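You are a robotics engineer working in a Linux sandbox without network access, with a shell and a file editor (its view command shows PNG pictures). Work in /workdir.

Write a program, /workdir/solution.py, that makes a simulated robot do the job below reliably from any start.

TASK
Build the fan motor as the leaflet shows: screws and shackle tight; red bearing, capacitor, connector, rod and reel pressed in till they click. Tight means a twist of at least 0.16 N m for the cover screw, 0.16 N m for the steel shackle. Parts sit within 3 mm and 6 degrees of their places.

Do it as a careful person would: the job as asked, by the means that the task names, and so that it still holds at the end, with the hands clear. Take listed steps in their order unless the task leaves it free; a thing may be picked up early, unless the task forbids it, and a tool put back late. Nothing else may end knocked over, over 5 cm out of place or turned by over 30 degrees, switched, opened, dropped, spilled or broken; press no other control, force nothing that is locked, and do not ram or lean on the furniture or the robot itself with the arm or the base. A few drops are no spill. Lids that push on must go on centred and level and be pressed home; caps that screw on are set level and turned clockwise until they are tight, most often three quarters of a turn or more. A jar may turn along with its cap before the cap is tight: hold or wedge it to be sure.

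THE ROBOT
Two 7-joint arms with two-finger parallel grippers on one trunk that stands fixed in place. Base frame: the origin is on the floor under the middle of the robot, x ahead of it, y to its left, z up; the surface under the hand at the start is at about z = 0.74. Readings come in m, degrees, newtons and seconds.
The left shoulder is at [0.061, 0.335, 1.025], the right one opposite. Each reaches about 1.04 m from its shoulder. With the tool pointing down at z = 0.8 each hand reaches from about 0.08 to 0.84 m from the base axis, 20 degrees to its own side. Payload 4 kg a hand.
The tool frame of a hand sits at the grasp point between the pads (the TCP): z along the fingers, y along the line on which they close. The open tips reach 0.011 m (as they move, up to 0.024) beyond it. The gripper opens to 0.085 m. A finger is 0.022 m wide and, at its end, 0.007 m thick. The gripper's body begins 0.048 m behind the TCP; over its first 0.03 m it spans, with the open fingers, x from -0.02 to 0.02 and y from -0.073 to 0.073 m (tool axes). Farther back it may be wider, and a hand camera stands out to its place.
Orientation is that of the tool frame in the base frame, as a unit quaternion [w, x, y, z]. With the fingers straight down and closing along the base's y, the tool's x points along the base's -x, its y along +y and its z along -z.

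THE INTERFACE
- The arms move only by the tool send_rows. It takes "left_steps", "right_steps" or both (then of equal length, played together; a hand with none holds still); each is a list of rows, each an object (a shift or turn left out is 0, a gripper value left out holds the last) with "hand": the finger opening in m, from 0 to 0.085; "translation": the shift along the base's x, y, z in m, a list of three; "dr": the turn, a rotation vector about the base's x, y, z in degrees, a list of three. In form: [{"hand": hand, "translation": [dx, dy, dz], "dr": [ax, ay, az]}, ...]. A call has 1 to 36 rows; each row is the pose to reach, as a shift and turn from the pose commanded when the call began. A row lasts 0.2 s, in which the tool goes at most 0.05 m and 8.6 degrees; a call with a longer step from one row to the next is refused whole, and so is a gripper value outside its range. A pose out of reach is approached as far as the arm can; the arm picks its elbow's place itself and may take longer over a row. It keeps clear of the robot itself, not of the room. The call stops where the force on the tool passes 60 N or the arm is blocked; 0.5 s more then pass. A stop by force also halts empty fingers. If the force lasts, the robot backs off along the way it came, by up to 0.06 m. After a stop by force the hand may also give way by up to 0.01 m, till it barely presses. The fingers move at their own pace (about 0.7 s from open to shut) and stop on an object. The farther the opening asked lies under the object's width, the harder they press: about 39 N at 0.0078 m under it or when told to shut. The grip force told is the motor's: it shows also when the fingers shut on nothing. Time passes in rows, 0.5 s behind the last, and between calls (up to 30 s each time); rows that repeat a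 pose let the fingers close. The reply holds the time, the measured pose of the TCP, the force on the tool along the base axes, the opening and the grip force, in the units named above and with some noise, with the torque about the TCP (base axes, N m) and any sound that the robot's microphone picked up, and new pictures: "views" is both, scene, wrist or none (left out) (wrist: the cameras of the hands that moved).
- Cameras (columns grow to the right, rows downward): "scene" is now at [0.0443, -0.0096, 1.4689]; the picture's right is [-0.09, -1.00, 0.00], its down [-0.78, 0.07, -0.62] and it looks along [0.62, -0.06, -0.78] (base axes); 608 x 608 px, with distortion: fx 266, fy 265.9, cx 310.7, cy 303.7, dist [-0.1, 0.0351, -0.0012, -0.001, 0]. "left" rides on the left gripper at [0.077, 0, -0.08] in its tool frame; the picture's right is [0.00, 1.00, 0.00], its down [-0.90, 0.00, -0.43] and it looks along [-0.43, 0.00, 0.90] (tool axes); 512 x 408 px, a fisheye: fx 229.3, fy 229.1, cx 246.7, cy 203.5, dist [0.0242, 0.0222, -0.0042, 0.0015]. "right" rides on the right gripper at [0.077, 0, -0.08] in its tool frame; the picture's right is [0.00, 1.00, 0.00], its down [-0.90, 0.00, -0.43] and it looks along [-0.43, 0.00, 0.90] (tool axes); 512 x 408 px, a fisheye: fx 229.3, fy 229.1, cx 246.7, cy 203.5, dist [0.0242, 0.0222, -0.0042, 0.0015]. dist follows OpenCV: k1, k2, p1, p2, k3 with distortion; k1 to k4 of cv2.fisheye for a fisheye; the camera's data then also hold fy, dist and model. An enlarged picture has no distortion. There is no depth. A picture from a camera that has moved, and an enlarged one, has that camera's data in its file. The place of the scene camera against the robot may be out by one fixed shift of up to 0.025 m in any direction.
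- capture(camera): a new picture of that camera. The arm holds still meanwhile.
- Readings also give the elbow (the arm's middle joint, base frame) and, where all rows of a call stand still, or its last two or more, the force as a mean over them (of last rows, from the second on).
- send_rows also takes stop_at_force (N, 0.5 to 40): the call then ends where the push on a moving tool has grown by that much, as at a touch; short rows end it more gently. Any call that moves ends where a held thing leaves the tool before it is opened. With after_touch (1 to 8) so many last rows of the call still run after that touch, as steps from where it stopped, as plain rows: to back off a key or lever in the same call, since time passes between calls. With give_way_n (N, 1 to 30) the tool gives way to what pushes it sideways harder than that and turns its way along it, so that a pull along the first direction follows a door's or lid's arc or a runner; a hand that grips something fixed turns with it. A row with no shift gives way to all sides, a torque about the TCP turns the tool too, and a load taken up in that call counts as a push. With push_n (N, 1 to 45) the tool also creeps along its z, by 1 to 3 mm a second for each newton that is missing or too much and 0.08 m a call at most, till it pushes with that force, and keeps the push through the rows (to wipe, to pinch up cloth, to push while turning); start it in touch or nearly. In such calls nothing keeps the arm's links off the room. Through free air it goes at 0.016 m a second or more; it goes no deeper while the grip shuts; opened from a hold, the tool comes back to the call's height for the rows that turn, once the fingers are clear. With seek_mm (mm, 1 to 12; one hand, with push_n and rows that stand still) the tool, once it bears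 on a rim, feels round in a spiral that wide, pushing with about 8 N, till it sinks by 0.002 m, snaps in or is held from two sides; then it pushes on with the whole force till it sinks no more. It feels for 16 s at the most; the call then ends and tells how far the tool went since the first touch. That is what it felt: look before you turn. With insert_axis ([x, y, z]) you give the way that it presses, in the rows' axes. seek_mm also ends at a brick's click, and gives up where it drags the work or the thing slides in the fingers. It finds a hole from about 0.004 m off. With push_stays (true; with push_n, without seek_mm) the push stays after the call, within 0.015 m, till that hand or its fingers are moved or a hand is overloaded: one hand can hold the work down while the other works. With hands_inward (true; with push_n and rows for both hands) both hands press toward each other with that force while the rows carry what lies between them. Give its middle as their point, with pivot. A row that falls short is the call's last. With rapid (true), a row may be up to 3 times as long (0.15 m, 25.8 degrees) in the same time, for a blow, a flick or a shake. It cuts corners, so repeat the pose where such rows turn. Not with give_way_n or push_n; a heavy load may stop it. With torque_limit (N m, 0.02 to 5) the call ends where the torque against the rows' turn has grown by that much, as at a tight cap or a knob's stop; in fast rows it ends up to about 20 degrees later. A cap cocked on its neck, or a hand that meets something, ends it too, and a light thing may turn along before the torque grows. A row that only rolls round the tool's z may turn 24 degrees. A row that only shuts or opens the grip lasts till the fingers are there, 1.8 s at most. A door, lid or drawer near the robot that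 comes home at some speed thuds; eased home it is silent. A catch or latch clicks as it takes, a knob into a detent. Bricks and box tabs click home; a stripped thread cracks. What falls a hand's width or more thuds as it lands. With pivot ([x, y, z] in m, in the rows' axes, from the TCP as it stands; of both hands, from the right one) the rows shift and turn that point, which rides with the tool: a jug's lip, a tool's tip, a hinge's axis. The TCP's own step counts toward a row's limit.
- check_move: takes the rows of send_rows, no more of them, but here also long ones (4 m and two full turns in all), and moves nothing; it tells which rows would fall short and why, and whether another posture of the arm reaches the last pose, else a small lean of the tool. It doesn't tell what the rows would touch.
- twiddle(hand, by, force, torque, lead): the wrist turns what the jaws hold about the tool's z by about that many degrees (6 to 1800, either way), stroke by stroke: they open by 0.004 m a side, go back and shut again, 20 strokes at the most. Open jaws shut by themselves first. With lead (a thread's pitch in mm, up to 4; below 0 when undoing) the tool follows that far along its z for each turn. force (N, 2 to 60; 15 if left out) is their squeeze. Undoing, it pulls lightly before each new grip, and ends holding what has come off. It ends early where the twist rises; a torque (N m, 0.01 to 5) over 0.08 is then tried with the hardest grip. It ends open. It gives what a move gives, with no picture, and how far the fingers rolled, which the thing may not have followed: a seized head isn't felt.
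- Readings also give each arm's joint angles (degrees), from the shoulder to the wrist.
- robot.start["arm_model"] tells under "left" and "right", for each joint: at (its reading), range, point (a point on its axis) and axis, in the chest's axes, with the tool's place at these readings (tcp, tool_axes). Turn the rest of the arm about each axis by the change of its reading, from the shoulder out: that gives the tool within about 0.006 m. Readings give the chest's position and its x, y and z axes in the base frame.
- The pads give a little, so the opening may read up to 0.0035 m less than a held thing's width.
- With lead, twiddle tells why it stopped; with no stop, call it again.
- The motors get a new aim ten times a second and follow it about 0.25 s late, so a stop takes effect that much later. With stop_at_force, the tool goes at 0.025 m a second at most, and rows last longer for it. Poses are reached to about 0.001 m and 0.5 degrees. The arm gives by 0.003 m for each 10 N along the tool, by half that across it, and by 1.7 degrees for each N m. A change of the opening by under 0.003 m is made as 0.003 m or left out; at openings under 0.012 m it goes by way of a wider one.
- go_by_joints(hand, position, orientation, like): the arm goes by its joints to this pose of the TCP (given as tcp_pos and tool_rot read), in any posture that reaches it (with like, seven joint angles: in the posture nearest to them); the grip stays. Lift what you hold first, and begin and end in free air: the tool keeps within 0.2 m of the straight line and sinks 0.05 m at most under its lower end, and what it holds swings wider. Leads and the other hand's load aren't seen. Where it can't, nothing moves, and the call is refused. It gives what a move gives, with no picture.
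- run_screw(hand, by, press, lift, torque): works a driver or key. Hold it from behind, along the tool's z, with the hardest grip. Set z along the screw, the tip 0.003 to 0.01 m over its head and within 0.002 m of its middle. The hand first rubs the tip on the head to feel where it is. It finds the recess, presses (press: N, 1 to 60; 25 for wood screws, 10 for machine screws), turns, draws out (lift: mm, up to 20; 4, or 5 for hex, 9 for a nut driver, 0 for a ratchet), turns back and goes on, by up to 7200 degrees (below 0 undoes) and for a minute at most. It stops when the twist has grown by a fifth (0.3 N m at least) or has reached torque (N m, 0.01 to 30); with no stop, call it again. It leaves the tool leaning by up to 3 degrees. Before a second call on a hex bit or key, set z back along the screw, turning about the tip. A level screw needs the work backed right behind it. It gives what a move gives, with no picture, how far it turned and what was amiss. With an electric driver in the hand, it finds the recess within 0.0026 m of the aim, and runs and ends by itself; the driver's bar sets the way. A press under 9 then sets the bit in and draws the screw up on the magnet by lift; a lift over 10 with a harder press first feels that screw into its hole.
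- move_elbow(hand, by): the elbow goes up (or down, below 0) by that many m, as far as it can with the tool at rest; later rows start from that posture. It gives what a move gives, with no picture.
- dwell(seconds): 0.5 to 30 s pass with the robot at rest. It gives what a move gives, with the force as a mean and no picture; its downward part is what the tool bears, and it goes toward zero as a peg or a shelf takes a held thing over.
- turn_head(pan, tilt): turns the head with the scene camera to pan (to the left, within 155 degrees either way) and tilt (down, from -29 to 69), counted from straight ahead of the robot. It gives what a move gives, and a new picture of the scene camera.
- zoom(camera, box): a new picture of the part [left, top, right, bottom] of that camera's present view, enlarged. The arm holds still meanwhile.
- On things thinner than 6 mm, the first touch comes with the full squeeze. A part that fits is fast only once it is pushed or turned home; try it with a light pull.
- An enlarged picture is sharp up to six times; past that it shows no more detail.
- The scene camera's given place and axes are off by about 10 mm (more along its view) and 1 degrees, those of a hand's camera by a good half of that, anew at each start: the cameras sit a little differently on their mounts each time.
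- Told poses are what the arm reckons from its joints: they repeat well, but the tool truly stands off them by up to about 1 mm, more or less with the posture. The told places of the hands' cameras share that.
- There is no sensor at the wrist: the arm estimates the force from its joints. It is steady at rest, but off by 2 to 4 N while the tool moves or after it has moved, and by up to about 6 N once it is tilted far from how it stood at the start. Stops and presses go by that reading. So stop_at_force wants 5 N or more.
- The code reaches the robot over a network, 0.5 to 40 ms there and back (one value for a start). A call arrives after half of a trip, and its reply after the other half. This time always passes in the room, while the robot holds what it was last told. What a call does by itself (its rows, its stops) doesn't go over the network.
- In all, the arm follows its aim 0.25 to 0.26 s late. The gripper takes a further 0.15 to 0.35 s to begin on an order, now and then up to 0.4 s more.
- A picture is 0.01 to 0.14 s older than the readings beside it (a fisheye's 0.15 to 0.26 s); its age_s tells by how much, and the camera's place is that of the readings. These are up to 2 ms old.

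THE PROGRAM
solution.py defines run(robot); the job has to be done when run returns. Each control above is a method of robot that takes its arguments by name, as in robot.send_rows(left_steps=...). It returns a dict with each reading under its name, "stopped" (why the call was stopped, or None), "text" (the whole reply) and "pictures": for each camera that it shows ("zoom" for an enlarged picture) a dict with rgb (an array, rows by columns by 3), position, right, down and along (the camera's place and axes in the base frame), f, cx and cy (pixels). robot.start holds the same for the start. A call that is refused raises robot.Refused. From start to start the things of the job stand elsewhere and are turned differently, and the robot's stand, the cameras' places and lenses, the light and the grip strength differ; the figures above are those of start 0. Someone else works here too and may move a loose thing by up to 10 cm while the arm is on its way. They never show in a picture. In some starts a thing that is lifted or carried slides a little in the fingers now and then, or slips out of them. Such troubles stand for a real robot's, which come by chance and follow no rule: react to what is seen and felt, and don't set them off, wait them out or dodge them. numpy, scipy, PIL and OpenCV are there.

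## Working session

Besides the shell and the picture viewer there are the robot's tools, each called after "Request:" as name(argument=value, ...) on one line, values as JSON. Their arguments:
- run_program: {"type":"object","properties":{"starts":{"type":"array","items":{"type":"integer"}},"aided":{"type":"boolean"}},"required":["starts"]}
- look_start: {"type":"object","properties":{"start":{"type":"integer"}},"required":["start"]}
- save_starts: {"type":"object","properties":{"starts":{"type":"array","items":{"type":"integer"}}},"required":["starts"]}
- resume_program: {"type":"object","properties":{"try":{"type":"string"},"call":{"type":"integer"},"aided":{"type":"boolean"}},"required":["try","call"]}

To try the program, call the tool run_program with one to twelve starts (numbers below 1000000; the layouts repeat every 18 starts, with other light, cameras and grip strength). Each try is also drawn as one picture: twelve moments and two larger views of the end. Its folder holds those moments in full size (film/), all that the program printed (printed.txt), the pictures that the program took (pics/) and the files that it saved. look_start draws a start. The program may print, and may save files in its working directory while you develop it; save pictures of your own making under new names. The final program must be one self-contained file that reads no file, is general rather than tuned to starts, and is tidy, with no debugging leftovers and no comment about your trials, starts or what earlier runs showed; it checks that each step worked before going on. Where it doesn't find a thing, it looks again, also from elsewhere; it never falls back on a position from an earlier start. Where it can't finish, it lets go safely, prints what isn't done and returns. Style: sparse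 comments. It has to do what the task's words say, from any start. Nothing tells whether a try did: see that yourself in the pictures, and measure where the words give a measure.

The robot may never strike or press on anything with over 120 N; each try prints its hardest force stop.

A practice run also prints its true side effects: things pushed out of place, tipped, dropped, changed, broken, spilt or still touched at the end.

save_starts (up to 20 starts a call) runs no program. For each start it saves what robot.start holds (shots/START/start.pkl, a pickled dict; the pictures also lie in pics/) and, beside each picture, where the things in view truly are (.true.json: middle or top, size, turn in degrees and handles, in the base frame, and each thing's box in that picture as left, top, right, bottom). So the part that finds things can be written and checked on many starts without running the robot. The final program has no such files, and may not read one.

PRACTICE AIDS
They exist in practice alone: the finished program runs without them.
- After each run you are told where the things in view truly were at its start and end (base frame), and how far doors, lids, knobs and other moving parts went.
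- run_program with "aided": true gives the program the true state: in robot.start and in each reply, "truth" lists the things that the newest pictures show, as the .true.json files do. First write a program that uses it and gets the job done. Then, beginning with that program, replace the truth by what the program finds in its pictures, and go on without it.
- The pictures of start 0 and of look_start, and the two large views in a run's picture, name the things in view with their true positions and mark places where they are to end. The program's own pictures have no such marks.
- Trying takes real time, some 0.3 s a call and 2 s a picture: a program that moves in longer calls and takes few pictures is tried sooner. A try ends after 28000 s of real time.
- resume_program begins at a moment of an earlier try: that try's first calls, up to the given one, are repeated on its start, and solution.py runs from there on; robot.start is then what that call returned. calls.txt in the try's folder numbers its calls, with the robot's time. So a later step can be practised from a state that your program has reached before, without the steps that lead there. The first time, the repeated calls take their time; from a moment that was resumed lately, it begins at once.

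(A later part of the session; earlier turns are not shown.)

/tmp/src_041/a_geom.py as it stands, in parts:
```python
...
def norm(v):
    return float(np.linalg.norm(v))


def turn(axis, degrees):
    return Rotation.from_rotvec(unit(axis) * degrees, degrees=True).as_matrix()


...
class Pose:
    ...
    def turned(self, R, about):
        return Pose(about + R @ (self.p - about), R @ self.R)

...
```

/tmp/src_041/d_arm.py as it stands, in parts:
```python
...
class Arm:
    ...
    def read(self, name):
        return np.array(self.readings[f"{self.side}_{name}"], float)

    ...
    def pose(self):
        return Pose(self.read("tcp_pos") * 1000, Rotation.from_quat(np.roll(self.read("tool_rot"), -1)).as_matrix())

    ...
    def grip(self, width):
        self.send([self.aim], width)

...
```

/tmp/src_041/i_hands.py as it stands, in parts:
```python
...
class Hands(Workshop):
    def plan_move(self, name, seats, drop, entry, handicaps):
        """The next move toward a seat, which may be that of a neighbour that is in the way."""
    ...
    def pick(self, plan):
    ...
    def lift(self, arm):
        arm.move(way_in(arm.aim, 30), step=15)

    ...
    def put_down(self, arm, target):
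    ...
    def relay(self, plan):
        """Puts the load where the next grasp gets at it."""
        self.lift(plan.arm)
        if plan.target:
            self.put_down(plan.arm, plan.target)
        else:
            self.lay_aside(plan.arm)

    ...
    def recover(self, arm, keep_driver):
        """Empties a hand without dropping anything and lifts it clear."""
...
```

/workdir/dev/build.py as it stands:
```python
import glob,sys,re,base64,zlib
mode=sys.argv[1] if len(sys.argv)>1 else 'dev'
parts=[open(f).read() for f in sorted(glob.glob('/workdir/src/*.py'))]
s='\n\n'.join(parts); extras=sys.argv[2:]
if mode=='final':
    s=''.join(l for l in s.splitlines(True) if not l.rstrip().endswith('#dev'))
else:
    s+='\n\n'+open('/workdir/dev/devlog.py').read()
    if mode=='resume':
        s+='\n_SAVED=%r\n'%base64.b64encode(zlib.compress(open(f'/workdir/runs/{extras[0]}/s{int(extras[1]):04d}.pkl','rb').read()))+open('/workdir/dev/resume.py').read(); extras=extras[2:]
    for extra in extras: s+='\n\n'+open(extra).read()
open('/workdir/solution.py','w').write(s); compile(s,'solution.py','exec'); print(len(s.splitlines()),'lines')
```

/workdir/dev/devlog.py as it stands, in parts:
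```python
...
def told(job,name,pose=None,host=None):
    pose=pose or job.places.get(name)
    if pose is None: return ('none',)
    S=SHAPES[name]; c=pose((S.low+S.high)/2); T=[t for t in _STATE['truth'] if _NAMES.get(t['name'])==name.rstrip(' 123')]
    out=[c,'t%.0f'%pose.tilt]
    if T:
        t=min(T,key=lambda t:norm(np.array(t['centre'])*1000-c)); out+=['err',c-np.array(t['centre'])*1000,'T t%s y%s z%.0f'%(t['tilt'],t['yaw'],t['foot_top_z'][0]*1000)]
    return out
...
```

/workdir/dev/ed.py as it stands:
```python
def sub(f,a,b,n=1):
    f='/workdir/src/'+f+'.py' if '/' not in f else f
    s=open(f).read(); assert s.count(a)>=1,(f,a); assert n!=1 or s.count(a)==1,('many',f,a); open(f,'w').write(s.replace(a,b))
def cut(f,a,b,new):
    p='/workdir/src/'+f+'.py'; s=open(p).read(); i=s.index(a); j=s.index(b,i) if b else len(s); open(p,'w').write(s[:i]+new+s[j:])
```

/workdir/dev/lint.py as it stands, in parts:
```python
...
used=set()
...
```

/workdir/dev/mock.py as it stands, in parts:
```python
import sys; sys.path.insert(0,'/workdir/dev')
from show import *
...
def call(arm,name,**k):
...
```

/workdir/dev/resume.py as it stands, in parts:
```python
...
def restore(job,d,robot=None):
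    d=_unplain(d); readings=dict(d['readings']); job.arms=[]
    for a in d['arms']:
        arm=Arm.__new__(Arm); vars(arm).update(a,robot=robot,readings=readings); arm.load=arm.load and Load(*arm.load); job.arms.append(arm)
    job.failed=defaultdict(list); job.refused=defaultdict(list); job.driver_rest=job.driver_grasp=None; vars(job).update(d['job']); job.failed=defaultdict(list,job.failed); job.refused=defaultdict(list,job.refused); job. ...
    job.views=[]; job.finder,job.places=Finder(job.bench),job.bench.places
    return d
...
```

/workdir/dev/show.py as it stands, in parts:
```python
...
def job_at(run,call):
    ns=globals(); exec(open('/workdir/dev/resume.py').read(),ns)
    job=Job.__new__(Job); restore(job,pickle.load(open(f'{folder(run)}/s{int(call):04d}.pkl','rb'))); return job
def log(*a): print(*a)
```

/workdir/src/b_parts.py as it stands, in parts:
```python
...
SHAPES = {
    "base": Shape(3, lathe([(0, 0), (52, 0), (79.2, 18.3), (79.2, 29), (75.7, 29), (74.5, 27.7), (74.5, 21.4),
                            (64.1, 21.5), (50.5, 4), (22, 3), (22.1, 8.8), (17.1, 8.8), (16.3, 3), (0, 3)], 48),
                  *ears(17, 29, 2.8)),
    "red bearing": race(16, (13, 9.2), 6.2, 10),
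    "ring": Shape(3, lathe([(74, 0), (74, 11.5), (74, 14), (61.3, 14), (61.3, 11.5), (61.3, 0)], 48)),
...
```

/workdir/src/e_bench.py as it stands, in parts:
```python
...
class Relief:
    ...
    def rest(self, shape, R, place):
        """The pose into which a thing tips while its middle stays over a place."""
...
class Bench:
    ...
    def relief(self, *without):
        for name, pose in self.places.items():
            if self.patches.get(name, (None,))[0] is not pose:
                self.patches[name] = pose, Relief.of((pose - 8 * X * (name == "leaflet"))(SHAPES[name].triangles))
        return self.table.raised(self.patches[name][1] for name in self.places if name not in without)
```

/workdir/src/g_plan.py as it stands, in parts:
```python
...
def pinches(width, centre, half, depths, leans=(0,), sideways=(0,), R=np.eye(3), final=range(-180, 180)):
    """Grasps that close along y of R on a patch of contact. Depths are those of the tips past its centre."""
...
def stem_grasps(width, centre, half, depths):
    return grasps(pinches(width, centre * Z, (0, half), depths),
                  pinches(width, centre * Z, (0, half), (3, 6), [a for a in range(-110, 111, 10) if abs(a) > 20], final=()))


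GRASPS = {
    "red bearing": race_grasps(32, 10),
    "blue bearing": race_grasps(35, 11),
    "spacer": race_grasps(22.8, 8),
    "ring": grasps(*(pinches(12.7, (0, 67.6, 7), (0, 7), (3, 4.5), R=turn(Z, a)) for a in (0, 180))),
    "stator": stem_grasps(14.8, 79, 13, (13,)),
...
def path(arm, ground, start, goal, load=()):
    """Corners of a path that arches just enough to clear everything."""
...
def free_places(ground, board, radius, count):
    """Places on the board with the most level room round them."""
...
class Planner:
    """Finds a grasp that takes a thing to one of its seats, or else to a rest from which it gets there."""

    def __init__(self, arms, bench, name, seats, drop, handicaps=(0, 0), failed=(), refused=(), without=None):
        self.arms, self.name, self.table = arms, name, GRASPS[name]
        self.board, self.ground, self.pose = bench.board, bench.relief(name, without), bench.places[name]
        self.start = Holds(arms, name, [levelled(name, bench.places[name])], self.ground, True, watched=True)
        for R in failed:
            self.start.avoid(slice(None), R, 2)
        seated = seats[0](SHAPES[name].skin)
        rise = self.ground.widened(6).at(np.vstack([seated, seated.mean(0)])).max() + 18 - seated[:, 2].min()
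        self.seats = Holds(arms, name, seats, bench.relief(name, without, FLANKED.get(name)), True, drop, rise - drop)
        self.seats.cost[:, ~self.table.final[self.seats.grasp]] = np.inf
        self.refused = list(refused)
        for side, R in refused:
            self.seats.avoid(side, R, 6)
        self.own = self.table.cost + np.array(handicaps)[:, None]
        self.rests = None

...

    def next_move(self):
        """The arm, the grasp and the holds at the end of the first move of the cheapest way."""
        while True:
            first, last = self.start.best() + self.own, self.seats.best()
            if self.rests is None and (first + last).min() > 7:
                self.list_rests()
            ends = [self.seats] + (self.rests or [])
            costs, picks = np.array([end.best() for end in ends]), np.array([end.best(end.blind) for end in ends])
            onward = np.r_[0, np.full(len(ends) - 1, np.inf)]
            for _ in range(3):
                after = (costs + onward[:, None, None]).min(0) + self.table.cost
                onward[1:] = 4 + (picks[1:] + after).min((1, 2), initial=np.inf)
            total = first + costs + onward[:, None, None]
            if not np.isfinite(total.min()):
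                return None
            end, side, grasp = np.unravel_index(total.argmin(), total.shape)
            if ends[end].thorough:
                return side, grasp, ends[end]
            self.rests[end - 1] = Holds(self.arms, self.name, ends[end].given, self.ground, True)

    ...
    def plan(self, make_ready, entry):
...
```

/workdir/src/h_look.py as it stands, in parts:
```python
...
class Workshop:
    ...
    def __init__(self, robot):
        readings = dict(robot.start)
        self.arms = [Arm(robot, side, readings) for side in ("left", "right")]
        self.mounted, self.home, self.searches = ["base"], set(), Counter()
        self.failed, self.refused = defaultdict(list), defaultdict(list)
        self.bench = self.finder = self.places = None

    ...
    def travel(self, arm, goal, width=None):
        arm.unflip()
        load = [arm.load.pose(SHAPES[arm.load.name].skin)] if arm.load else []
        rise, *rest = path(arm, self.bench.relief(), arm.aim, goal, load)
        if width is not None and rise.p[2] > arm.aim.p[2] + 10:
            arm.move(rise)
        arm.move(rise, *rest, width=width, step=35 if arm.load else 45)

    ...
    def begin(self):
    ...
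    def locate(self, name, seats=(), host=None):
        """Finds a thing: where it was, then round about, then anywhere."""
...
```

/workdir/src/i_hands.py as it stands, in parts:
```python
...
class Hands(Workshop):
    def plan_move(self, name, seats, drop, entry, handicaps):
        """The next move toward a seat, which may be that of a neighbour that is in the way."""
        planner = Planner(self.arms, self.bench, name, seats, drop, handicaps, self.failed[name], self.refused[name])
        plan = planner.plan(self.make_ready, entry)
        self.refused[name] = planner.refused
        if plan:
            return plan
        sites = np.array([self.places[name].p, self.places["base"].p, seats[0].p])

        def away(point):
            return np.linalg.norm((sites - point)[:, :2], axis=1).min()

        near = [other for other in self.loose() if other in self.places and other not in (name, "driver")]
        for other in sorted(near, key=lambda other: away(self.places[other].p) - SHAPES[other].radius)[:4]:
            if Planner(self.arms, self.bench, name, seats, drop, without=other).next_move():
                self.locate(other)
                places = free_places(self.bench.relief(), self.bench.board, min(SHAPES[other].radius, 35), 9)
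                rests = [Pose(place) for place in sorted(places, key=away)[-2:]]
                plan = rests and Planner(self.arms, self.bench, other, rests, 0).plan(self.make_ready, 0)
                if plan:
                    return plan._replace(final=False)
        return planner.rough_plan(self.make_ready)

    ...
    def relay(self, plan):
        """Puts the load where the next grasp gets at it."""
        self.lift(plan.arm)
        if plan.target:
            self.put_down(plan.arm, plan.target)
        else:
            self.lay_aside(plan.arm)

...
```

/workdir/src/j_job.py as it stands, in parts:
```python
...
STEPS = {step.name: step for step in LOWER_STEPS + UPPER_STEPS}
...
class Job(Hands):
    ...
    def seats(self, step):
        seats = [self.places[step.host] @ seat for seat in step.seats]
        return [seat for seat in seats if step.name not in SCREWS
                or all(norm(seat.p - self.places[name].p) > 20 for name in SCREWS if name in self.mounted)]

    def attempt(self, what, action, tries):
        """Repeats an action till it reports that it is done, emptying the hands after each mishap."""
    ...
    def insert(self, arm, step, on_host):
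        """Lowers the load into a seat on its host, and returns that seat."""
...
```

```bash
cd /workdir; cp -r src /tmp/src_042; python3 - <<'E'
import sys; sys.path.insert(0,'/workdir/dev')
from ed import *
sub('g_plan','''pinches(width, centre * Z, (0, half), (3, 6), [a for a in range(-110, 111, 10) if abs(a) > 20], final=()))''',
 '''pinches(width, centre * Z, (0, half), (1, 3, 6), [a for a in range(-110, 111, 10) if abs(a) > 20], final=()))''')
sub('g_plan','''handicaps=(0, 0), failed=(), refused=(), without=None):
        self.arms, self.name, self.table = arms, name, GRASPS[name]''','''handicaps=(0, 0), failed=(), refused=(), used=(), without=None):
        self.arms, self.name, self.table, self.used = arms, name, GRASPS[name], used''')
sub('g_plan','''    def next_move(self):
''','''    def toll(self, rest):
        """The cost of one more move; it grows for a rest that has been used before, lest the thing go round in circles."""
        middle = SHAPES[self.name].middle
        return 4 + 3 * sum(norm(rest(middle) - pose(middle)) < 15 and abs(rest.R[2, 2] - pose.R[2, 2]) < 0.3 for pose in self.used)

    def next_move(self):
''')
sub('g_plan','''            onward = np.r_[0, np.full(len(ends) - 1, np.inf)]
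''','''            onward, tolls = np.r_[0, np.full(len(ends) - 1, np.inf)], [self.toll(end.given[0]) for end in ends[1:]]
''')
sub('g_plan','''onward[1:] = 4 + (picks''','''onward[1:] = tolls + (picks''')
sub('h_look','''self.failed, self.refused = defaultdict(list), defaultdict(list)''','''self.failed, self.refused, self.used = defaultdict(list), defaultdict(list), defaultdict(list)''')
sub('i_hands','''handicaps, self.failed[name], self.refused[name])''','''handicaps, self.failed[name], self.refused[name], self.used[name])''')
sub('i_hands','''            self.put_down(plan.arm, plan.target)
        else:''','''            self.put_down(plan.arm, plan.target)
            self.used[plan.name].append(plan.target)
        else:''')
s=open('dev/resume.py').read()
s=s.replace("job.failed=defaultdict(list); job.refused","job.used={}; job.failed=defaultdict(list); job.refused").replace("job.searches=Counter","job.used=defaultdict(list,job.used); job.searches=Counter")
open('dev/resume.py','w').write(s)
E
grep -n "def checkpoint" -A16 dev/*.py | cut -c1-250 | head -30; ls dev; cat dev/x_cap.py
```

```text
dev/devlog.py:35:def checkpoint(job,what):
dev/devlog.py-36-    d=dict(places=job.places,floor=job.bench.backdrop,table=(job.bench.table.corner,),board0=job.bench.table.heights[600,850],
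dev/devlog.py-37-        job={k:v for k,v in vars(job).items() if k not in('arms','bench','finder','places','views')},state=_STATE,
dev/devlog.py-38-        arms=[{k:(tuple(v) if k=='load' and v else {a:(np.zeros(b.shape[:2]+(0,)) if a=='rgb' else b) for a,b in v.items()} if k=='lens' else v) for k,v in vars(a).items() if k not in('robot','readings')} for a in job.arms],
dev/devlog.py-39-        readings={k:v for k,v in job.arms[0].readings.items() if k.startswith(('left','right'))})
dev/devlog.py-40-    pickle.dump(_plain(d),open(f"s{_STATE['calls']:04d}.pkl",'wb')); log('==',what)
dev/devlog.py-41-_log_call=log_call
dev/devlog.py-42-def log_call(arm,name,arguments,reply):
dev/devlog.py-43-    _log_call(arm,name,arguments,reply)
dev/devlog.py-44-    if name not in('zoom','check_move','capture'):
dev/devlog.py-45-        with open('trace.txt','a') as f: print(_STATE['calls'],name[:5],arm.side[0],arm.pose.p.round(1),(arm.pose.R[:,2]*10).round(),(arm.read('elbow')*1000).round(),arm.read('joint angles').round(),arm.read('wrist_force'),round(arm.
dev/devlog.py-46-_START=int((os.getcwd().rsplit('start',1)+['x'])[1]) if os.getcwd().rsplit('start',1)[-1].isdigit() else -1
dev/devlog.py-47-_CAP=globals().get('_CAP',80*60)
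dev/devlog.py-48-class _Late(BaseException): pass
dev/devlog.py-49-_log_call2=log_call
dev/devlog.py-50-def log_call(arm,name,arguments,reply):
dev/devlog.py-51-    _log_call2(arm,name,arguments,reply)
__pycache__
base.py
build.py
collect.py
devlog.py
ed.py
ghost.py
hdr.py
lint.py
m3.pkl
mock.py
mont.py
resume.py
show.py
tools.py
truth.py
x_cap.py
x_probe.py
x_split.py
_CAP=112*60
```

```bash
cd /workdir; cat > dev/x_drop.py <<'E'
_CAP=60*60
def _drop(self,name,tilt,height):
    self.locate(name)
    shape=SHAPES[name]
    place=free_places(self.bench.relief(name),self.bench.board,min(shape.radius,50),1)[0]
    plan=self.plan_move(name,[Pose(place)],0,0,(0,0))
    self.pick(plan); arm=plan.arm; self.lift(arm)
    tool=plan.target@plan.grasp
    tool=tool.turned(turn(tool.R[:,1],tilt),plan.target(shape.middle))+height*Z
    self.travel(arm,tool)
    log('DROP',name,tilt,height)
    arm.grip(70); arm.call('dwell',seconds=1); self.recover(arm,False)
def _stand(self,name):
    self.locate(name)
    pose=self.places[name]
    log('NOW',name,*told(self,name))
    if pose.tilt<3 and self.used[name+'!']: return True
    place=free_places(self.bench.relief(name),self.bench.board,min(SHAPES[name].radius,50),1)[0]
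    plan=self.plan_move(name,[Pose(place)],0,0,(0,0))
    log("plan", plan.name, plan.arm.side, plan.final, plan.width, plan.grasp.p, (plan.start @ plan.grasp).R[:, 2], *([(plan.target @ plan.grasp).R[:, 2], plan.target.p] if plan.target else ["ROUGH"]))
    self.pick(plan); self.relay(plan)
    if plan.final: self.used[name+'!'].append(1)
    return False
def _build(self):
    self.begin()
    odd=_START%2
    for name,tilt,height in ((("rod",30,30),("canopy",55,40),("stator",8,130)) if odd else (("bracket",20,120),("rod",6,130),("canopy",15,140))):
        try:
            self.attempt('drop '+name,lambda:_drop(self,name,tilt,height) or True,2)
            self.attempt('stand '+name,lambda:_stand(self,name),6)
        except Trouble as t: log('GAVE UP',t)
Job.build=_build
E
python3 dev/build.py dev dev/x_drop.py; python3 dev/lint.py | grep -v "unused local"
cat > /tmp/r3.py <<'E'
import sys; sys.path.insert(0,'/workdir/dev')
from show import *
job=job_at('042_start88',1230); name='rod'; step=STEPS[name]
q=job.places[name]; used=[q]
job.places[name]=q.turned(turn(q.R[:,1],2),q(SHAPES[name].middle))-0.6*Z
print(job.places[name].tilt)
for u in ((),used):
    P=Planner(job.arms,job.bench,name,job.seats(step),step.drop,(0,0.6),used=u)
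    mv=P.next_move(); T=P.table; i=mv[1]
    print(mv[0],T.R[i][:,2].round(2),T.p[i].round(1),mv[2].given[0].p, mv[2].given[0].tilt)
E
python3 /tmp/r3.py
```

```text
2598 lines
unused globals ['by']
unused methods []
unknown self attrs set()
90.29932795486286
1 [ 0.87  0.   -0.5 ] [-17.9   0.  115.4] [ 659.   -332.    752.92] 0.0
1 [ 0.87  0.   -0.5 ] [-17.9   0.  115.4] [ 659.   -332.    752.92] 0.0
```

```bash
cd /workdir; sed -i 's/turn(q.R\[:,1\],2)/turn(q.R[:,1],-2)/' /tmp/r3.py; python3 /tmp/r3.py; grep -n "\bby\b" solution.py | grep -v "def \|#" | head -20 | cut -c1-160
```

```text
94.29932795486286
1 [ 0.87  0.   -0.5 ] [-19.7   0.  116.4] [ 659.   -332.    752.92] 0.0
1 [ 0.87  0.   -0.5 ] [-19.7   0.  116.4] [ 659.   -332.    752.92] 0.0
366:    """An enlarged picture. Its camera is the told pose followed by the mount's correction."""
489:    """Slides each pose by up to span over the picture. Returns the best places with their scores, best first."""
619:    """Poses from start to goal, turning by that much about the vertical."""
622:                 tool_turn(yaw + share * by, start.R[:, 2] + share * (goal.R[:, 2] - start.R[:, 2])))
732:            self.call("move_elbow", hand=self.side, by=0.3)
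735:        """A way that passes close by the wrist's straight posture can leave it bent the other way."""
754:            by = wrap(tool_yaw(goal.R) - tool_yaw(at.R))
755:            roll += wrap(np.diff([self.posture(q.R, q.p).roll for q in between(at, goal, by, 8)])).sum()
756:            if abs(roll) > 180 and abs(by) > 25 or abs(roll) > 215:
757:                by, roll = by + wrap(roll) - roll, wrap(roll)
758:            samples = between(at, goal, by, 12)
760:            poses += between(at, goal, by, int(np.ceil(max(norm(goal.p - at.p) / step, turning / swivel, 1))))[1:]
854:TIPS = [np.array([turn(turn(Z, a) @ X, by) for a in range(0, 360, 30)]) for by in (6, 2, 0.6)]
889:        if by and by not in self.wider:
890:            last = (by - 1) % 3 + 1
892:            self.wider[by] = Relief(self.corner, cv2.dilate(self.widened(by - last).heights, disc))
893:        return self.wider.get(by, self)
931:        score += sum(np.sign(by) * view.sample(paper, border(by) + shifts[:, None]).sum(1) for by in (-15, -5, 5, 15))
1112:            poses += [Pose(hole)] + [Pose(hole + Z, turn(Z, yaw) @ turn(Y, by)) for by in (24, 42) for yaw in range(0, 360, 30)]
1176:        turns = [np.eye(3)] + [turn(axis, by) for axis in (X, Y, Z) for by in (-6, -3, 3, 6)]
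```

Request:
run_program(starts=[105,106,109,110], aided=true)

```text
start 105: the program ran to its end; ended at 148 s after 102 calls; force stops 0; side effects: none; picture: runs/043_start105/film.png
truly, at the start (base frame, m): rotor ring middle [0.504, 0.41, 0.759], turned -90.0 degrees; copper stator middle [0.654, 0.29, 0.802], turned -90.0 degrees; brass spacer middle [0.716, -0.055, 0.756], turned -3.0 degrees; blue bearing middle [0.721, 0.154, 0.757], turned -147.0 degrees; top motor cover middle [0.622, -0.165, 0.769], turned -90.0 degrees; white bracket middle [0.484, 0.26, 0.763], turned -90.0 degrees; brown canopy middle [0.663, 0.484, 0.791], turned -176.0 degrees; red bearing middle [0.653, 0.192, 0.757], turned 115.0 degrees; yellow capacitor middle [0.721, 0.041, 0.76], turned 1.0 degrees; green connector middle [0.594, -0.011, 0.758], turned -160.0 degrees; short down rod middle [0.684, -0.015, 0.821], turned -90.0 degrees; steel shackle middle [0.494, -0.245, 0.777], turned -90.0 degrees; rubber reel middle [0.494, -0.19, 0.769], turned -90.0 degrees; cross screwdriver middle [0.437, -0.165, 0.767], turned -90.0 degrees; lower motor cover middle [0.526, 0.11, 0.766], turned -90.0 degrees; fan job board middle [0.569, 0.11, 0.754], turned -90.0 degrees
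truly, at the end (base frame, m): rotor ring middle [0.504, 0.41, 0.759], turned -90.0 degrees; copper stator middle [0.654, 0.29, 0.802], turned -90.0 degrees; brass spacer middle [0.716, -0.055, 0.756], turned -3.0 degrees; blue bearing middle [0.721, 0.154, 0.757], turned -147.0 degrees; top motor cover middle [0.622, -0.165, 0.769], turned -90.0 degrees; white bracket middle [0.484, 0.26, 0.763], turned -90.0 degrees; brown canopy middle [0.663, 0.484, 0.791], turned -176.0 degrees; red bearing middle [0.653, 0.192, 0.757], turned 115.0 degrees; cover screw middle [0.641, 0.033, 0.756], turned 83.0 degrees; yellow capacitor middle [0.721, 0.041, 0.76], turned 1.0 degrees; green connector middle [0.594, -0.011, 0.758], turned -160.0 degrees; short down rod middle [0.684, -0.015, 0.821], turned -90.0 degrees; steel shackle middle [0.494, -0.245, 0.777], turned -90.0 degrees; rubber reel middle [0.494, -0.19, 0.769], turned -90.0 degrees; fan leaflet middle [0.889, 0.052, 0.873], turned -89.0 degrees; fan job board middle [0.569, 0.11, 0.754], turned -90.0 degrees
Traceback (most recent call last):
  File "solution.py", line 2561, in run
    try: _run(robot)
         ~~~~^^^^^^^
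  File "solution.py", line 2494, in run
    job.build()
    ~~~~~~~~~^^
  File "solution.py", line 2595, in _build
    self.attempt('drop '+name,lambda:_drop(self,name,tilt,height) or True,2)
    ~~~~~~~~~~~~^^^^^^^^^^^^^^^^^^^^^^^^^^^^^^^^^^^^^^^^^^^^^^^^^^^^^^^^^^^^
  File "solution.py", line 2052, in attempt
    if action():
       ~~~~~~^^
  File "solution.py", line 2595, in <lambda>
    self.attempt('drop '+name,lambda:_drop(self,name,tilt,height) or True,2)
                                     ~~~~~^^^^^^^^^^^^^^^^^^^^^^^
  File "solution.py", line 2571, in _drop
    place=free_places(self.bench.relief(name),self.bench.board,min(shape.radius,50),1)[0]
          ~~~~~~~~~~~~~~~~~~~~~~~~~~~~~~~~~~~~~~~~~~~~~~~~~~~~~~~~~~~~~~~~~~~~~~~~~~~~^^^
IndexError: list index out of range

END sim 148.2 real 241

start 106: the program ran to its end; ended at 250 s after 174 calls; force stops 0; side effects: none; picture: runs/043_start106/film.png
truly, at the start (base frame, m): rotor ring middle [0.554, 0.26, 0.759], turned -90.0 degrees; copper stator middle [0.704, 0.14, 0.802], turned -90.0 degrees; brass spacer middle [0.778, 0.023, 0.756], turned 94.0 degrees; blue bearing middle [0.702, -0.048, 0.757], turned -136.0 degrees; top motor cover middle [0.672, -0.315, 0.769], turned -90.0 degrees; white bracket middle [0.534, 0.11, 0.763], turned -90.0 degrees; brown canopy middle [0.716, 0.348, 0.791], turned 116.0 degrees; red bearing middle [0.734, 0.025, 0.757], turned -90.0 degrees; cover screw middle [0.464, -0.07, 0.756], turned 102.0 degrees; cover screw middle [0.544, -0.25, 0.76], turned -90.0 degrees; cover screw middle [0.544, -0.285, 0.76], turned -90.0 degrees; yellow capacitor middle [0.561, -0.179, 0.76], turned 24.0 degrees; green connector middle [0.678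, -0.192, 0.758], turned 105.0 degrees; short down rod middle [0.734, -0.165, 0.821], turned -90.0 degrees; steel shackle middle [0.544, -0.395, 0.777], turned -90.0 degrees; rubber reel middle [0.544, -0.34, 0.769], turned -90.0 degrees
truly, at the end (base frame, m): rotor ring middle [0.554, 0.26, 0.759], turned -90.0 degrees; copper stator middle [0.704, 0.14, 0.802], turned -90.0 degrees; brass spacer middle [0.778, 0.023, 0.756], turned 94.0 degrees; blue bearing middle [0.702, -0.048, 0.757], turned -136.0 degrees; top motor cover middle [0.672, -0.315, 0.769], turned -90.0 degrees; white bracket middle [0.555, 0.259, 0.761], turned -90.0 degrees; brown canopy middle [0.716, 0.348, 0.791], turned 116.0 degrees; red bearing middle [0.734, 0.025, 0.757], turned -90.0 degrees; cover screw middle [0.463, -0.07, 0.755], turned 151.0 degrees; cover screw middle [0.544, -0.25, 0.76], turned -90.0 degrees; cover screw middle [0.544, -0.285, 0.76], turned -90.0 degrees; yellow capacitor middle [0.561, -0.179, 0.76], turned 24.0 degrees; green connector middle [0.678, -0.192, 0.758], turned 105.0 degrees; short down rod middle [0.734, -0.165, 0.821], turned -90.0 degrees; steel shackle middle [0.544, -0.395, 0.777], turned -90.0 degrees; rubber reel middle [0.544, -0.34, 0.769], turned -90.0 degrees
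Traceback (most recent call last):
  File "solution.py", line 2561, in run
    try: _run(robot)
         ~~~~^^^^^^^
  File "solution.py", line 2494, in run
    job.build()
    ~~~~~~~~~^^
  File "solution.py", line 2595, in _build
    self.attempt('drop '+name,lambda:_drop(self,name,tilt,height) or True,2)
    ~~~~~~~~~~~~^^^^^^^^^^^^^^^^^^^^^^^^^^^^^^^^^^^^^^^^^^^^^^^^^^^^^^^^^^^^
  File "solution.py", line 2052, in attempt
    if action():
       ~~~~~~^^
  File "solution.py", line 2595, in <lambda>
    self.attempt('drop '+name,lambda:_drop(self,name,tilt,height) or True,2)
                                     ~~~~~^^^^^^^^^^^^^^^^^^^^^^^
  File "solution.py", line 2571, in _drop
    place=free_places(self.bench.relief(name),self.bench.board,min(shape.radius,50),1)[0]
          ~~~~~~~~~~~~~~~~~~~~~~~~~~~~~~~~~~~~~~~~~~~~~~~~~~~~~~~~~~~~~~~~~~~~~~~~~~~~^^^
IndexError: list index out of range

END sim 249.5 real 316

start 109: the program ran to its end; ended at 648 s after 466 calls; force stops 2, the hardest at 90 N; side effects: none; picture: runs/043_start109/film.png
truly, at the start (base frame, m): rotor ring middle [0.317, 0.451, 0.759], turned 123.0 degrees; copper stator middle [0.504, 0.29, 0.802], turned -90.0 degrees; brass spacer middle [0.251, 0.086, 0.75], turned 5.0 degrees; blue bearing middle [0.498, 0.121, 0.757], turned 4.0 degrees; top motor cover middle [0.472, -0.165, 0.769], turned -90.0 degrees; white bracket middle [0.334, 0.26, 0.763], turned -90.0 degrees; brown canopy middle [0.514, 0.435, 0.791], turned -90.0 degrees; red bearing middle [0.412, 0.292, 0.757], turned 178.0 degrees; cover screw middle [0.272, 0.128, 0.755], turned -105.0 degrees; cover screw middle [0.344, -0.1, 0.76], turned -90.0 degrees; cover screw middle [0.479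, -0.274, 0.755], turned -88.0 degrees; yellow capacitor middle [0.319, -0.298, 0.748], turned 91.0 degrees; green connector middle [0.441, -0.016, 0.758], turned -179.0 degrees; short down rod middle [0.534, -0.015, 0.821], turned -90.0 degrees; steel shackle middle [0.344, -0.245, 0.777], turned -90.0 degrees; rubber reel middle [0.386, -0.338, 0.757], turned -2.0 degrees
truly, at the end (base frame, m): rotor ring middle [0.313, 0.458, 0.759], turned 121.0 degrees; copper stator middle [0.495, 0.291, 0.802], turned -91.0 degrees; brass spacer middle [0.24, 0.09, 0.751], turned 85.0 degrees; blue bearing middle [0.485, 0.123, 0.757], turned 2.0 degrees; top motor cover middle [0.445, -0.185, 0.774], turned -59.0 degrees; white bracket middle [0.324, 0.266, 0.763], turned -92.0 degrees; brown canopy middle [0.469, 0.428, 0.791], turned 38.0 degrees; red bearing middle [0.403, 0.296, 0.757], turned 176.0 degrees; cover screw middle [0.259, 0.136, 0.755], turned -106.0 degrees; cover screw middle [0.325, -0.094, 0.76], turned -91.0 degrees; cover screw middle [0.445, -0.266, 0.756], turned -4.0 degrees; yellow capacitor middle [0.319, -0.298, 0.748], turned 91.0 degrees; green connector middle [0.418, -0.004, 0.758], turned -174.0 degrees; short down rod middle [0.492, -0.023, 0.765], turned 150.0 degrees; steel shackle middle [0.322, -0.239, 0.777], turned -91.0 degrees; rubber reel middle [0.386, -0.338, 0.757], turned -2.0 degrees
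stand rod: the left arm stopped: stopped in row 2 (left hand): the force on the tool passed its limit at 90 N (the readings are from after the stop); the commanded pose is now the measured one
stand rod: the fingers met something on the way to the rod
stand rod: the fingers met something on the way to the rod
stand rod: the left arm stopped: stopped in row 4 (left hand): the held thing left the tool; the commanded pose is now the measured one
stand rod: the fingers did not close on the rod
stand rod: the left arm stopped: stopped in row 2 (left hand): the force on the tool passed its limit at 79 N (the readings are from after the stop); the commanded pose is now the measured one
drop canopy: the left arm fell short
drop canopy: the left arm fell short
Traceback (most recent call last):
  File "solution.py", line 2561, in run
    try: _run(robot)
         ~~~~^^^^^^^
  File "solution.py", line 2494, in run
    job.build()
    ~~~~~~~~~^^
  File "solution.py", line 2595, in _build
    self.attempt('drop '+name,lambda:_drop(self,name,tilt,height) or True,2)
    ~~~~~~~~~~~~^^^^^^^^^^^^^^^^^^^^^^^^^^^^^^^^^^^^^^^^^^^^^^^^^^^^^^^^^^^^
  File "solution.py", line 2052, in attempt
    if action():
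       ~~~~~~^^
  File "solution.py", line 2595, in <lambda>
    self.attempt('drop '+name,lambda:_drop(self,name,tilt,height) or True,2)
                                     ~~~~~^^^^^^^^^^^^^^^^^^^^^^^
  File "solution.py", line 2571, in _drop
    place=free_places(self.bench.relief(name),self.bench.board,min(shape.radius,50),1)[0]
          ~~~~~~~~~~~~~~~~~~~~~~~~~~~~~~~~~~~~~~~~~~~~~~~~~~~~~~~~~~~~~~~~~~~~~~~~~~~~^^^
IndexError: list index out of range

END sim 648.3 real 845

start 110: the program ran to its end; ended at 242 s after 181 calls; force stops 0; side effects: none; picture: runs/043_start110/film.png
truly, at the start (base frame, m): rotor ring middle [0.402, 0.412, 0.759], turned -92.0 degrees; copper stator middle [0.554, 0.24, 0.802], turned -90.0 degrees; brass spacer middle [0.581, 0.033, 0.756], turned 170.0 degrees; blue bearing middle [0.516, -0.062, 0.757], turned -59.0 degrees; top motor cover middle [0.522, -0.215, 0.769], turned -90.0 degrees; white bracket middle [0.384, 0.21, 0.763], turned -90.0 degrees; brown canopy middle [0.571, 0.406, 0.791], turned 26.0 degrees; red bearing middle [0.584, 0.125, 0.757], turned -90.0 degrees; cover screw middle [0.316, 0.048, 0.756], turned 126.0 degrees; cover screw middle [0.419, -0.174, 0.756], turned 77.0 degrees; cover screw middle [0.496, -0.323, 0.756], turned -144.0 degrees; yellow capacitor middle [0.659, -0.024, 0.753], turned 4.0 degrees; green connector middle [0.386, -0.092, 0.758], turned 78.0 degrees; short down rod middle [0.584, -0.065, 0.821], turned -90.0 degrees; steel shackle middle [0.394, -0.295, 0.777], turned -90.0 degrees; rubber reel middle [0.394, -0.24, 0.769], turned -90.0 degrees
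truly, at the end (base frame, m): rotor ring middle [0.402, 0.412, 0.759], turned -92.0 degrees; copper stator middle [0.554, 0.24, 0.802], turned -90.0 degrees; brass spacer middle [0.581, 0.033, 0.756], turned 170.0 degrees; blue bearing middle [0.516, -0.062, 0.757], turned -59.0 degrees; top motor cover middle [0.522, -0.215, 0.769], turned -90.0 degrees; white bracket middle [0.445, 0.286, 0.761], turned -90.0 degrees; brown canopy middle [0.571, 0.406, 0.791], turned 26.0 degrees; red bearing middle [0.584, 0.125, 0.757], turned -90.0 degrees; cover screw middle [0.316, 0.047, 0.755], turned 174.0 degrees; cover screw middle [0.418, -0.173, 0.755], turned 125.0 degrees; cover screw middle [0.497, -0.323, 0.755], turned -95.0 degrees; yellow capacitor middle [0.659, -0.024, 0.753], turned 4.0 degrees; green connector middle [0.386, -0.092, 0.758], turned 78.0 degrees; short down rod middle [0.584, -0.065, 0.821], turned -90.0 degrees; steel shackle middle [0.394, -0.295, 0.777], turned -90.0 degrees; rubber reel middle [0.394, -0.24, 0.769], turned -90.0 degrees
Traceback (most recent call last):
  File "solution.py", line 2561, in run
    try: _run(robot)
         ~~~~^^^^^^^
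  File "solution.py", line 2494, in run
    job.build()
    ~~~~~~~~~^^
  File "solution.py", line 2595, in _build
    self.attempt('drop '+name,lambda:_drop(self,name,tilt,height) or True,2)
    ~~~~~~~~~~~~^^^^^^^^^^^^^^^^^^^^^^^^^^^^^^^^^^^^^^^^^^^^^^^^^^^^^^^^^^^^
  File "solution.py", line 2052, in attempt
    if action():
       ~~~~~~^^
  File "solution.py", line 2595, in <lambda>
    self.attempt('drop '+name,lambda:_drop(self,name,tilt,height) or True,2)
                                     ~~~~~^^^^^^^^^^^^^^^^^^^^^^^
  File "solution.py", line 2571, in _drop
    place=free_places(self.bench.relief(name),self.bench.board,min(shape.radius,50),1)[0]
          ~~~~~~~~~~~~~~~~~~~~~~~~~~~~~~~~~~~~~~~~~~~~~~~~~~~~~~~~~~~~~~~~~~~~~~~~~~~~^^^
IndexError: list index out of range

END sim 242.4 real 329
```

```bash
cd /workdir; awk '/DROP/{f=1} f' runs/043_start109/log.txt | cut -c1-230 | head -90
```

```text
170s c120 k25 DROP rod 30 30
183s c126 k25 == stand rod
190s c133 k25   likeness 0.29 0
190s c133 k25 study rod False [505.6  26.3 757.7] t30 err [27.6 41.3 -6.3] T t92 y114.0 z744
193s c137 k29 sought rod 0 0.36 True 0.36 none
193s c137 k29 sought rod 0 0.36 False 0.36 none
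193s c137 k29 sought rod 0 0.18 True 0.31 [484.3 -12.9 772.1] t85 err [6.3 2.1 8.1] T t92 y114.0 z744
199s c142 k29   likeness 0.34 0
199s c142 k29 study rod False [484.3 -12.9 772.1] t85 err [6.3 2.1 8.1] T t92 y114.0 z744
199s c142 k31 sought rod 0 0.18 True 0.31 [484.3 -12.9 772.2] t85 err [6.3 2.1 8.2] T t92 y114.0 z744
205s c147 k31   likeness 0.34 0
205s c147 k31 study rod False [484.3 -12.9 772.2] t85 err [6.3 2.1 8.2] T t92 y114.0 z744
205s c147 k33 sought rod 0 0.18 False 0.31 [484.3 -12.9 772.1] t85 err [6.3 2.1 8.1] T t92 y114.0 z744
210s c152 k33   likeness 0.35 0
210s c152 k33 study rod False [484.3 -12.9 772.1] t85 err [6.3 2.1 8.1] T t92 y114.0 z744
265s c227 k71 found cover 1.11 [ 471.2 -165.8  770. ] t0 err [-0.8 -0.8  1. ] T t0 y-90.0 z752
265s c227 k71 found stator 0.74 [504.1 291.4 799.7] t0 err [ 0.1  1.4 -2.3] T t0 y-90.0 z754
265s c227 k71 found canopy 0.90 [513.4 434.8 791.5] t0 err [-0.6 -0.2  0.5] T t0 y-90.0 z752
265s c227 k71 found ring 0.89 [316.4 450.9 759.5] t0 err [-0.6 -0.1  0.5] T t0 y123.0 z752
265s c227 k71 found bracket 1.08 [333.3 260.4 761.8] t0 err [-0.7  0.4 -1.2] T t0 y-90.0 z754
265s c227 k71 found rod 0.36 none
265s c227 k71 found driver 0.56 [ 286.4 -164.9  764.8] t87
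265s c227 k71 found capacitor 0.71 [ 319.3 -297.4  749. ] t90 err [0.3 0.6 1. ] T t90 y91.0 z740
265s c227 k71 found connector 0.72 [434.9  -7.5 759. ] t90 err [-0.1 -0.5  1. ] T t90 y-173.0 z752
265s c227 k71 found red bearing 0.92 [411.5 291.9 757.5] t0 err [-0.5 -0.1  0.5] T t0 y178.0 z752
265s c227 k71 found blue bearing 1.00 [497.9 121.  758. ] t0 err [-0.1  0.   1. ] T t0 y4.0 z752
265s c227 k71 found spacer 0.78 [249.6  85.4 750.8] t142 err [-1.4 -0.6  0.8] T t39 y5.0 z740
265s c227 k71 found reel 0.70 [ 385.7 -338.9  757.2] t90 err [-0.3 -0.9  0.2] T t180 y-2.0 z740
265s c227 k71 found shackle 0.70 [ 344.2 -244.9  777.4] t0 err [0.2 0.1 0.4] T t0 y-90.0 z752
265s c227 k71 found screw 1 0.60 [344.4 -97.8 760.9] t24 err [0.4 2.2 0.9] T t0 y-90.0 z752
265s c227 k71 found screw 2 0.49 [ 478.3 -273.8  756.2] t80 err [-0.7  0.2  1.2] T t78 y-88.0 z748
265s c227 k71 found screw 3 0.46 [270.6 127.  756.2] t80 err [-1.4 -1.   1.2] T t78 y-105.0 z748
265s c227 k71 sought rod 1 0.36 True 0.36 none
265s c227 k71 sought rod 1 0.36 False 0.36 none
265s c227 k71 sought rod 1 0.18 True 0.36 [477.9 -18.4 764.9] t92 err [-0.1 -3.4  0.9] T t92 y114.0 z744
300s c232 k71   likeness 0.49 0
300s c232 k71 study rod True [477.7 -15.2 766.1] t92 err [-0.3 -0.2  2.1] T t92 y114.0 z744
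300s c232 k73 NOW rod [477.7 -15.2 766.1] t92 err [-0.3 -0.2  2.1] T t92 y114.0 z744
307s c237 k73   likeness 1.07 0
307s c237 k73 study cover True [ 470.8 -165.4  770. ] t0 err [-1.2 -0.4  1. ] T t0 y-90.0 z752
313s c241 k75 plan cover left False 48.20 [ 0.   0.  46.7] [ 0. -0. -1.] [ 0.  0. -1.] [424.  377.  752.5]
318s c243 k75   recheck cover 0.92 [0.6 0.1 0. ]
331s c250 k76   grip cover 46.30 48.20 [ 478.6 -165.3  799.6] [-0. -0. -1.] [ 482.3 -171.6  770. ] t0 err [11.3 -6.6  1. ] T t0 y-90.0 z752
331s c251 k76   held [-0.   0.1 31.9] [-0.   0.1 31.7] 0.15 1.00
338s c253 k77     off [0.6 0.  3.7]
339s c254 k77     off [ 0.6 -0.1  3.7]
339s c255 k77   gauge 4.62 [ 1.9  0.1 -0.3] [-0.4  9.3  0.2] 0.98 46.30
339s c255 k78   in hand [429.7 369.8 800. ] t10 err [10.7 -6.2  2. ] T t10 y-91.0 z761
341s c256 k78     off [ 1.3  1.7 16.5]
342s c257 k78     STOP stopped in row 2 (left hand): the force on the tool passed its limit at 90 N (the readings are from after the stop); the commanded pose is now the measured one
342s c257 k78 TROUBLE stand rod the left arm stopped: stopped in row 2 (left hand): the force on the tool passed its limit at 90 N (the readings are from after the stop); the commanded pose is now the measured one
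349s c261 k78   gauge 4.58 [1.6 0.8 2.5] [-2.4  7.8 -0.2] 0.96 46.30
349s c261 k79   in hand [ 468.5 -163.7  793. ] t9 err [10.5 -6.7  2. ] T t9 y-91.0 z754
353s c264 k79   put [-0.1  2.  -1.8]
356s c266 k79 == stand rod
363s c272 k79   likeness 0.52 0
363s c272 k79 study rod True [478.1 -15.3 764.9] t92 err [ 0.1 -0.3  0.9] T t92 y114.0 z744
363s c272 k81 NOW rod [478.1 -15.3 764.9] t92 err [ 0.1 -0.3  0.9] T t92 y114.0 z744
363s c273 k81 plan rod left False 55 [-11.8   8.1  45.9] [ 0.1  0.3 -0.9] ROUGH
370s c276 k81   recheck rod 0.54 [-0.3 -0.1  0. ]
374s c279 k82 TROUBLE stand rod the fingers met something on the way to the rod
375s c280 k82 == stand rod
380s c286 k82   likeness 0.53 0
380s c286 k82 study rod True [477.7 -15.3 765. ] t92 err [-0.3 -0.3  1. ] T t92 y114.0 z744
380s c286 k84 NOW rod [477.7 -15.3 765. ] t92 err [-0.3 -0.3  1. ] T t92 y114.0 z744
380s c287 k84 plan rod left False 55 [-11.8   8.1  45.9] [ 0.1  0.3 -0.9] ROUGH
385s c290 k84   recheck rod 0.55 [-0.2 -0.1 -0. ]
389s c293 k85 TROUBLE stand rod the fingers met something on the way to the rod
390s c294 k85 == stand rod
394s c297 k85     off [-1.4  1.5 -2.6]
397s c301 k85   likeness 0.52 0
397s c301 k85 study rod True [478.1 -16.4 766.7] t92 err [ 0.1 -1.4  2.7] T t92 y114.0 z744
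397s c301 k87 NOW rod [478.1 -16.4 766.7] t92 err [ 0.1 -1.4  2.7] T t92 y114.0 z744
410s c308 k87   likeness 1.09 0
410s c308 k87 study cover True [ 456.8 -156.1  770. ] t0 err [-0.2 -0.1  1. ] T t0 y-91.0 z752
415s c311 k89 plan cover left False 48.20 [ 0.   0.  46.7] [-0.  0. -1.] [ 0.  0. -1.] [424.  377.  752.5]
420s c313 k89   recheck cover 0.92 [-0.5  0.2  0. ]
433s c320 k90   grip cover 46.30 48.20 [ 463.2 -156.   799.2] [-0.  0. -1.] [ 467.2 -162.3  770. ] t0 err [10.2 -6.3  0. ] T t0 y-91.0 z752
433s c321 k90   held [ 0.7 -0.1 31.4] [ 0.6 -0.1 31.2] 0.11 1.01
435s c322 k91     STOP stopped in row 4 (left hand): the held thing left the tool; the commanded pose is now the measured one
435s c322 k91 TROUBLE stand rod the left arm stopped: stopped in row 4 (left hand): the held thing left the tool; the commanded pose is now the measured one
436s c323 k91 == stand rod
442s c328 k91   likeness 0.53 0
442s c328 k91 study rod True [477.8 -15.1 764.9] t92 err [-0.2 -0.1  0.9] T t92 y114.0 z744
442s c328 k93 NOW rod [477.8 -15.1 764.9] t92 err [-0.2 -0.1  0.9] T t92 y114.0 z744
442s c329 k93 plan rod left False 55 [-11.8   8.   45.8] [ 0.1  0.3 -0.9] ROUGH
448s c332 k93   recheck rod 0.55 [-0.  -0.4  0. ]
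465s c339 k94   grip rod 35.50 55 [509.  -14.  783.3] [ 0.1  0.3 -0.9] [477.8 -15.4 764.9] t92 err [-21.2   8.6  -0.1] T t92 y158.0 z744
465s c339 k94 TROUBLE stand rod the fingers did not close on the rod
467s c341 k94     off [-13.4   5.7 -11. ]
```

```bash
cd /workdir; grep -n "class Shape" -A32 src/a_geom.py; sed -n 62,119p src/e_bench.py
```

```text
195:class Shape:
196-    def __init__(self, spacing, *solids):
197-        self.solids = solids
198-        self.triangles = np.concatenate([s.triangles for s in solids])
199-        edges, sharp = np.concatenate([s.edges for s in solids]), np.concatenate([s.sharp for s in solids])
200-        along = edges[:, 1] - edges[:, 0]
201-        length = np.linalg.norm(along, axis=1)
202-        count = np.maximum(1, np.round(length / spacing)).astype(int)
203-        self.source = which = np.repeat(np.arange(len(edges)), count)
204-        share = np.concatenate([(np.arange(c) + 0.5) / c for c in count])
205-        self.points = edges[which, 0] + share[:, None] * along[which]
206-        self.tangents, self.normals, self.sharp = unit(along)[which], edges[which, 2:], sharp[which]
207-        self.lengths = (length / count)[which]
208-        self.corners = np.unique(self.triangles.reshape(-1, 3).round(2), axis=0)
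209-        self.low, self.high = self.corners.min(0), self.corners.max(0)
210-        areas = np.linalg.norm(normals_of(self.triangles), axis=1)
211-        self.area, self.middle = areas.sum() / 2, Z * np.average(self.triangles[..., 2].mean(1), weights=areas)
212-        self.skin = np.vstack([self.corners[::len(self.corners) // 200 + 1], self.points[::len(self.points) // 200 + 1]])
213-        self.radius = np.linalg.norm(self.corners - self.middle, axis=1).max()
214-
215-    def outline(self, eye):
216-        """The indices of the edge points that show from the eye, given in the shape's frame."""
217-        front = np.einsum("ikj,ij->ik", self.normals, eye - self.points) > 0
218-        shown = np.flatnonzero(np.where(self.sharp, front.any(1), front[:, 0] != front[:, 1]))
219-        return shown[~hidden(self.points[shown], eye, self.triangles)]
        for tips in TIPS:
            for _ in range(8):
                gaps = self.gap(points @ (tips @ R).transpose(0, 2, 1) + place)
                if gaps.max() < gap + 0.01:
                    break
                R, gap = tips[gaps.argmax()] @ R, gaps.max()
        return Pose(place - gap * Z - R @ shape.middle, R)


def fit_leaflet(views, guess):
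    """Slides the leaflet till there is paper within its edges and none beside them."""
    def border(inward):
        foot = [(0, y, inward) for y in range(-200, 201, 25)]
        sides = [(0, side * (210 - inward), up) for side in (-1, 1) for up in range(20, 100, 10)]
        return guess(np.array(foot + sides) @ turn(Y, 27).T)

    shifts, score = np.mgrid[-48:49:3, -48:49:3, 0:1].reshape(3, -1).T, 0
    for view in views:
        paper = (2.0 * view.mask("white", "cream") - 1) * ~view.covered(view.hand)
        score += sum(np.sign(by) * view.sample(paper, border(by) + shifts[:, None]).sum(1) for by in (-15, -5, 5, 15))
    return refine(views, SHAPES["leaflet"], guess + shifts[score.argmax()], 10, (1e4, 1e4, 0, 0, 0, 1e4), rounds=9)


class Bench:
    """What is known of the things on the table."""

    def __init__(self, board):
        self.places = {"board": board}
        self.patches = {}
        table = np.full((1300, 1700), board.p[2] - 12, np.float32)
        table[:, :850 + ROOM[1]] = table[:, 850 + ROOM[0]:] = 1600
        self.table = Relief(board.p[:2].astype(int) - (600, 850), table)
        self.backdrop = None

    @property
    def board(self):
        return self.places["board"]

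    def find_backdrop(self, views):
        """Marks the leaflet and what lies beyond the table's front edge."""
        self.places["leaflet"] = fit_leaflet(views, self.places["leaflet"])
        grid = self.board(np.mgrid[-165:-320:-1, -380:380:10, -12:-11].transpose(1, 2, 3, 0)[:, :, 0])
        wood = np.max([view.sample(view.mask("wood"), grid) for view in views], 0).mean(1)
        edge = -164 - np.flatnonzero(wood >= 0.5 * wood.max())[-1]
        floor = box(edge - 400, edge, -800, 800, -13, -12)
        tent = moved(prism([(-280, 0), (4, 0), (-135, 275)], -216, 216), Pose(R=turn(Z, 180) @ turn(X, 90)))
        self.backdrop = [split(self.board(floor.triangles), 4), split(self.places["leaflet"](tent.triangles), 3)]

    def triangles(self, *without):
        """All that may hide a thing. The board is taken a little low, so that it hides nothing that lies on it."""
        return [(pose - 1.5 * Z * (name == "board"))(SHAPES[name].triangles)
                for name, pose in self.places.items() if name not in without]

    def relief(self, *without):
        for name, pose in self.places.items():
            if self.patches.get(name, (None,))[0] is not pose:
                self.patches[name] = pose, Relief.of((pose - 8 * X * (name == "leaflet"))(SHAPES[name].triangles))
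        return self.table.raised(self.patches[name][1] for name in self.places if name not in without)
```

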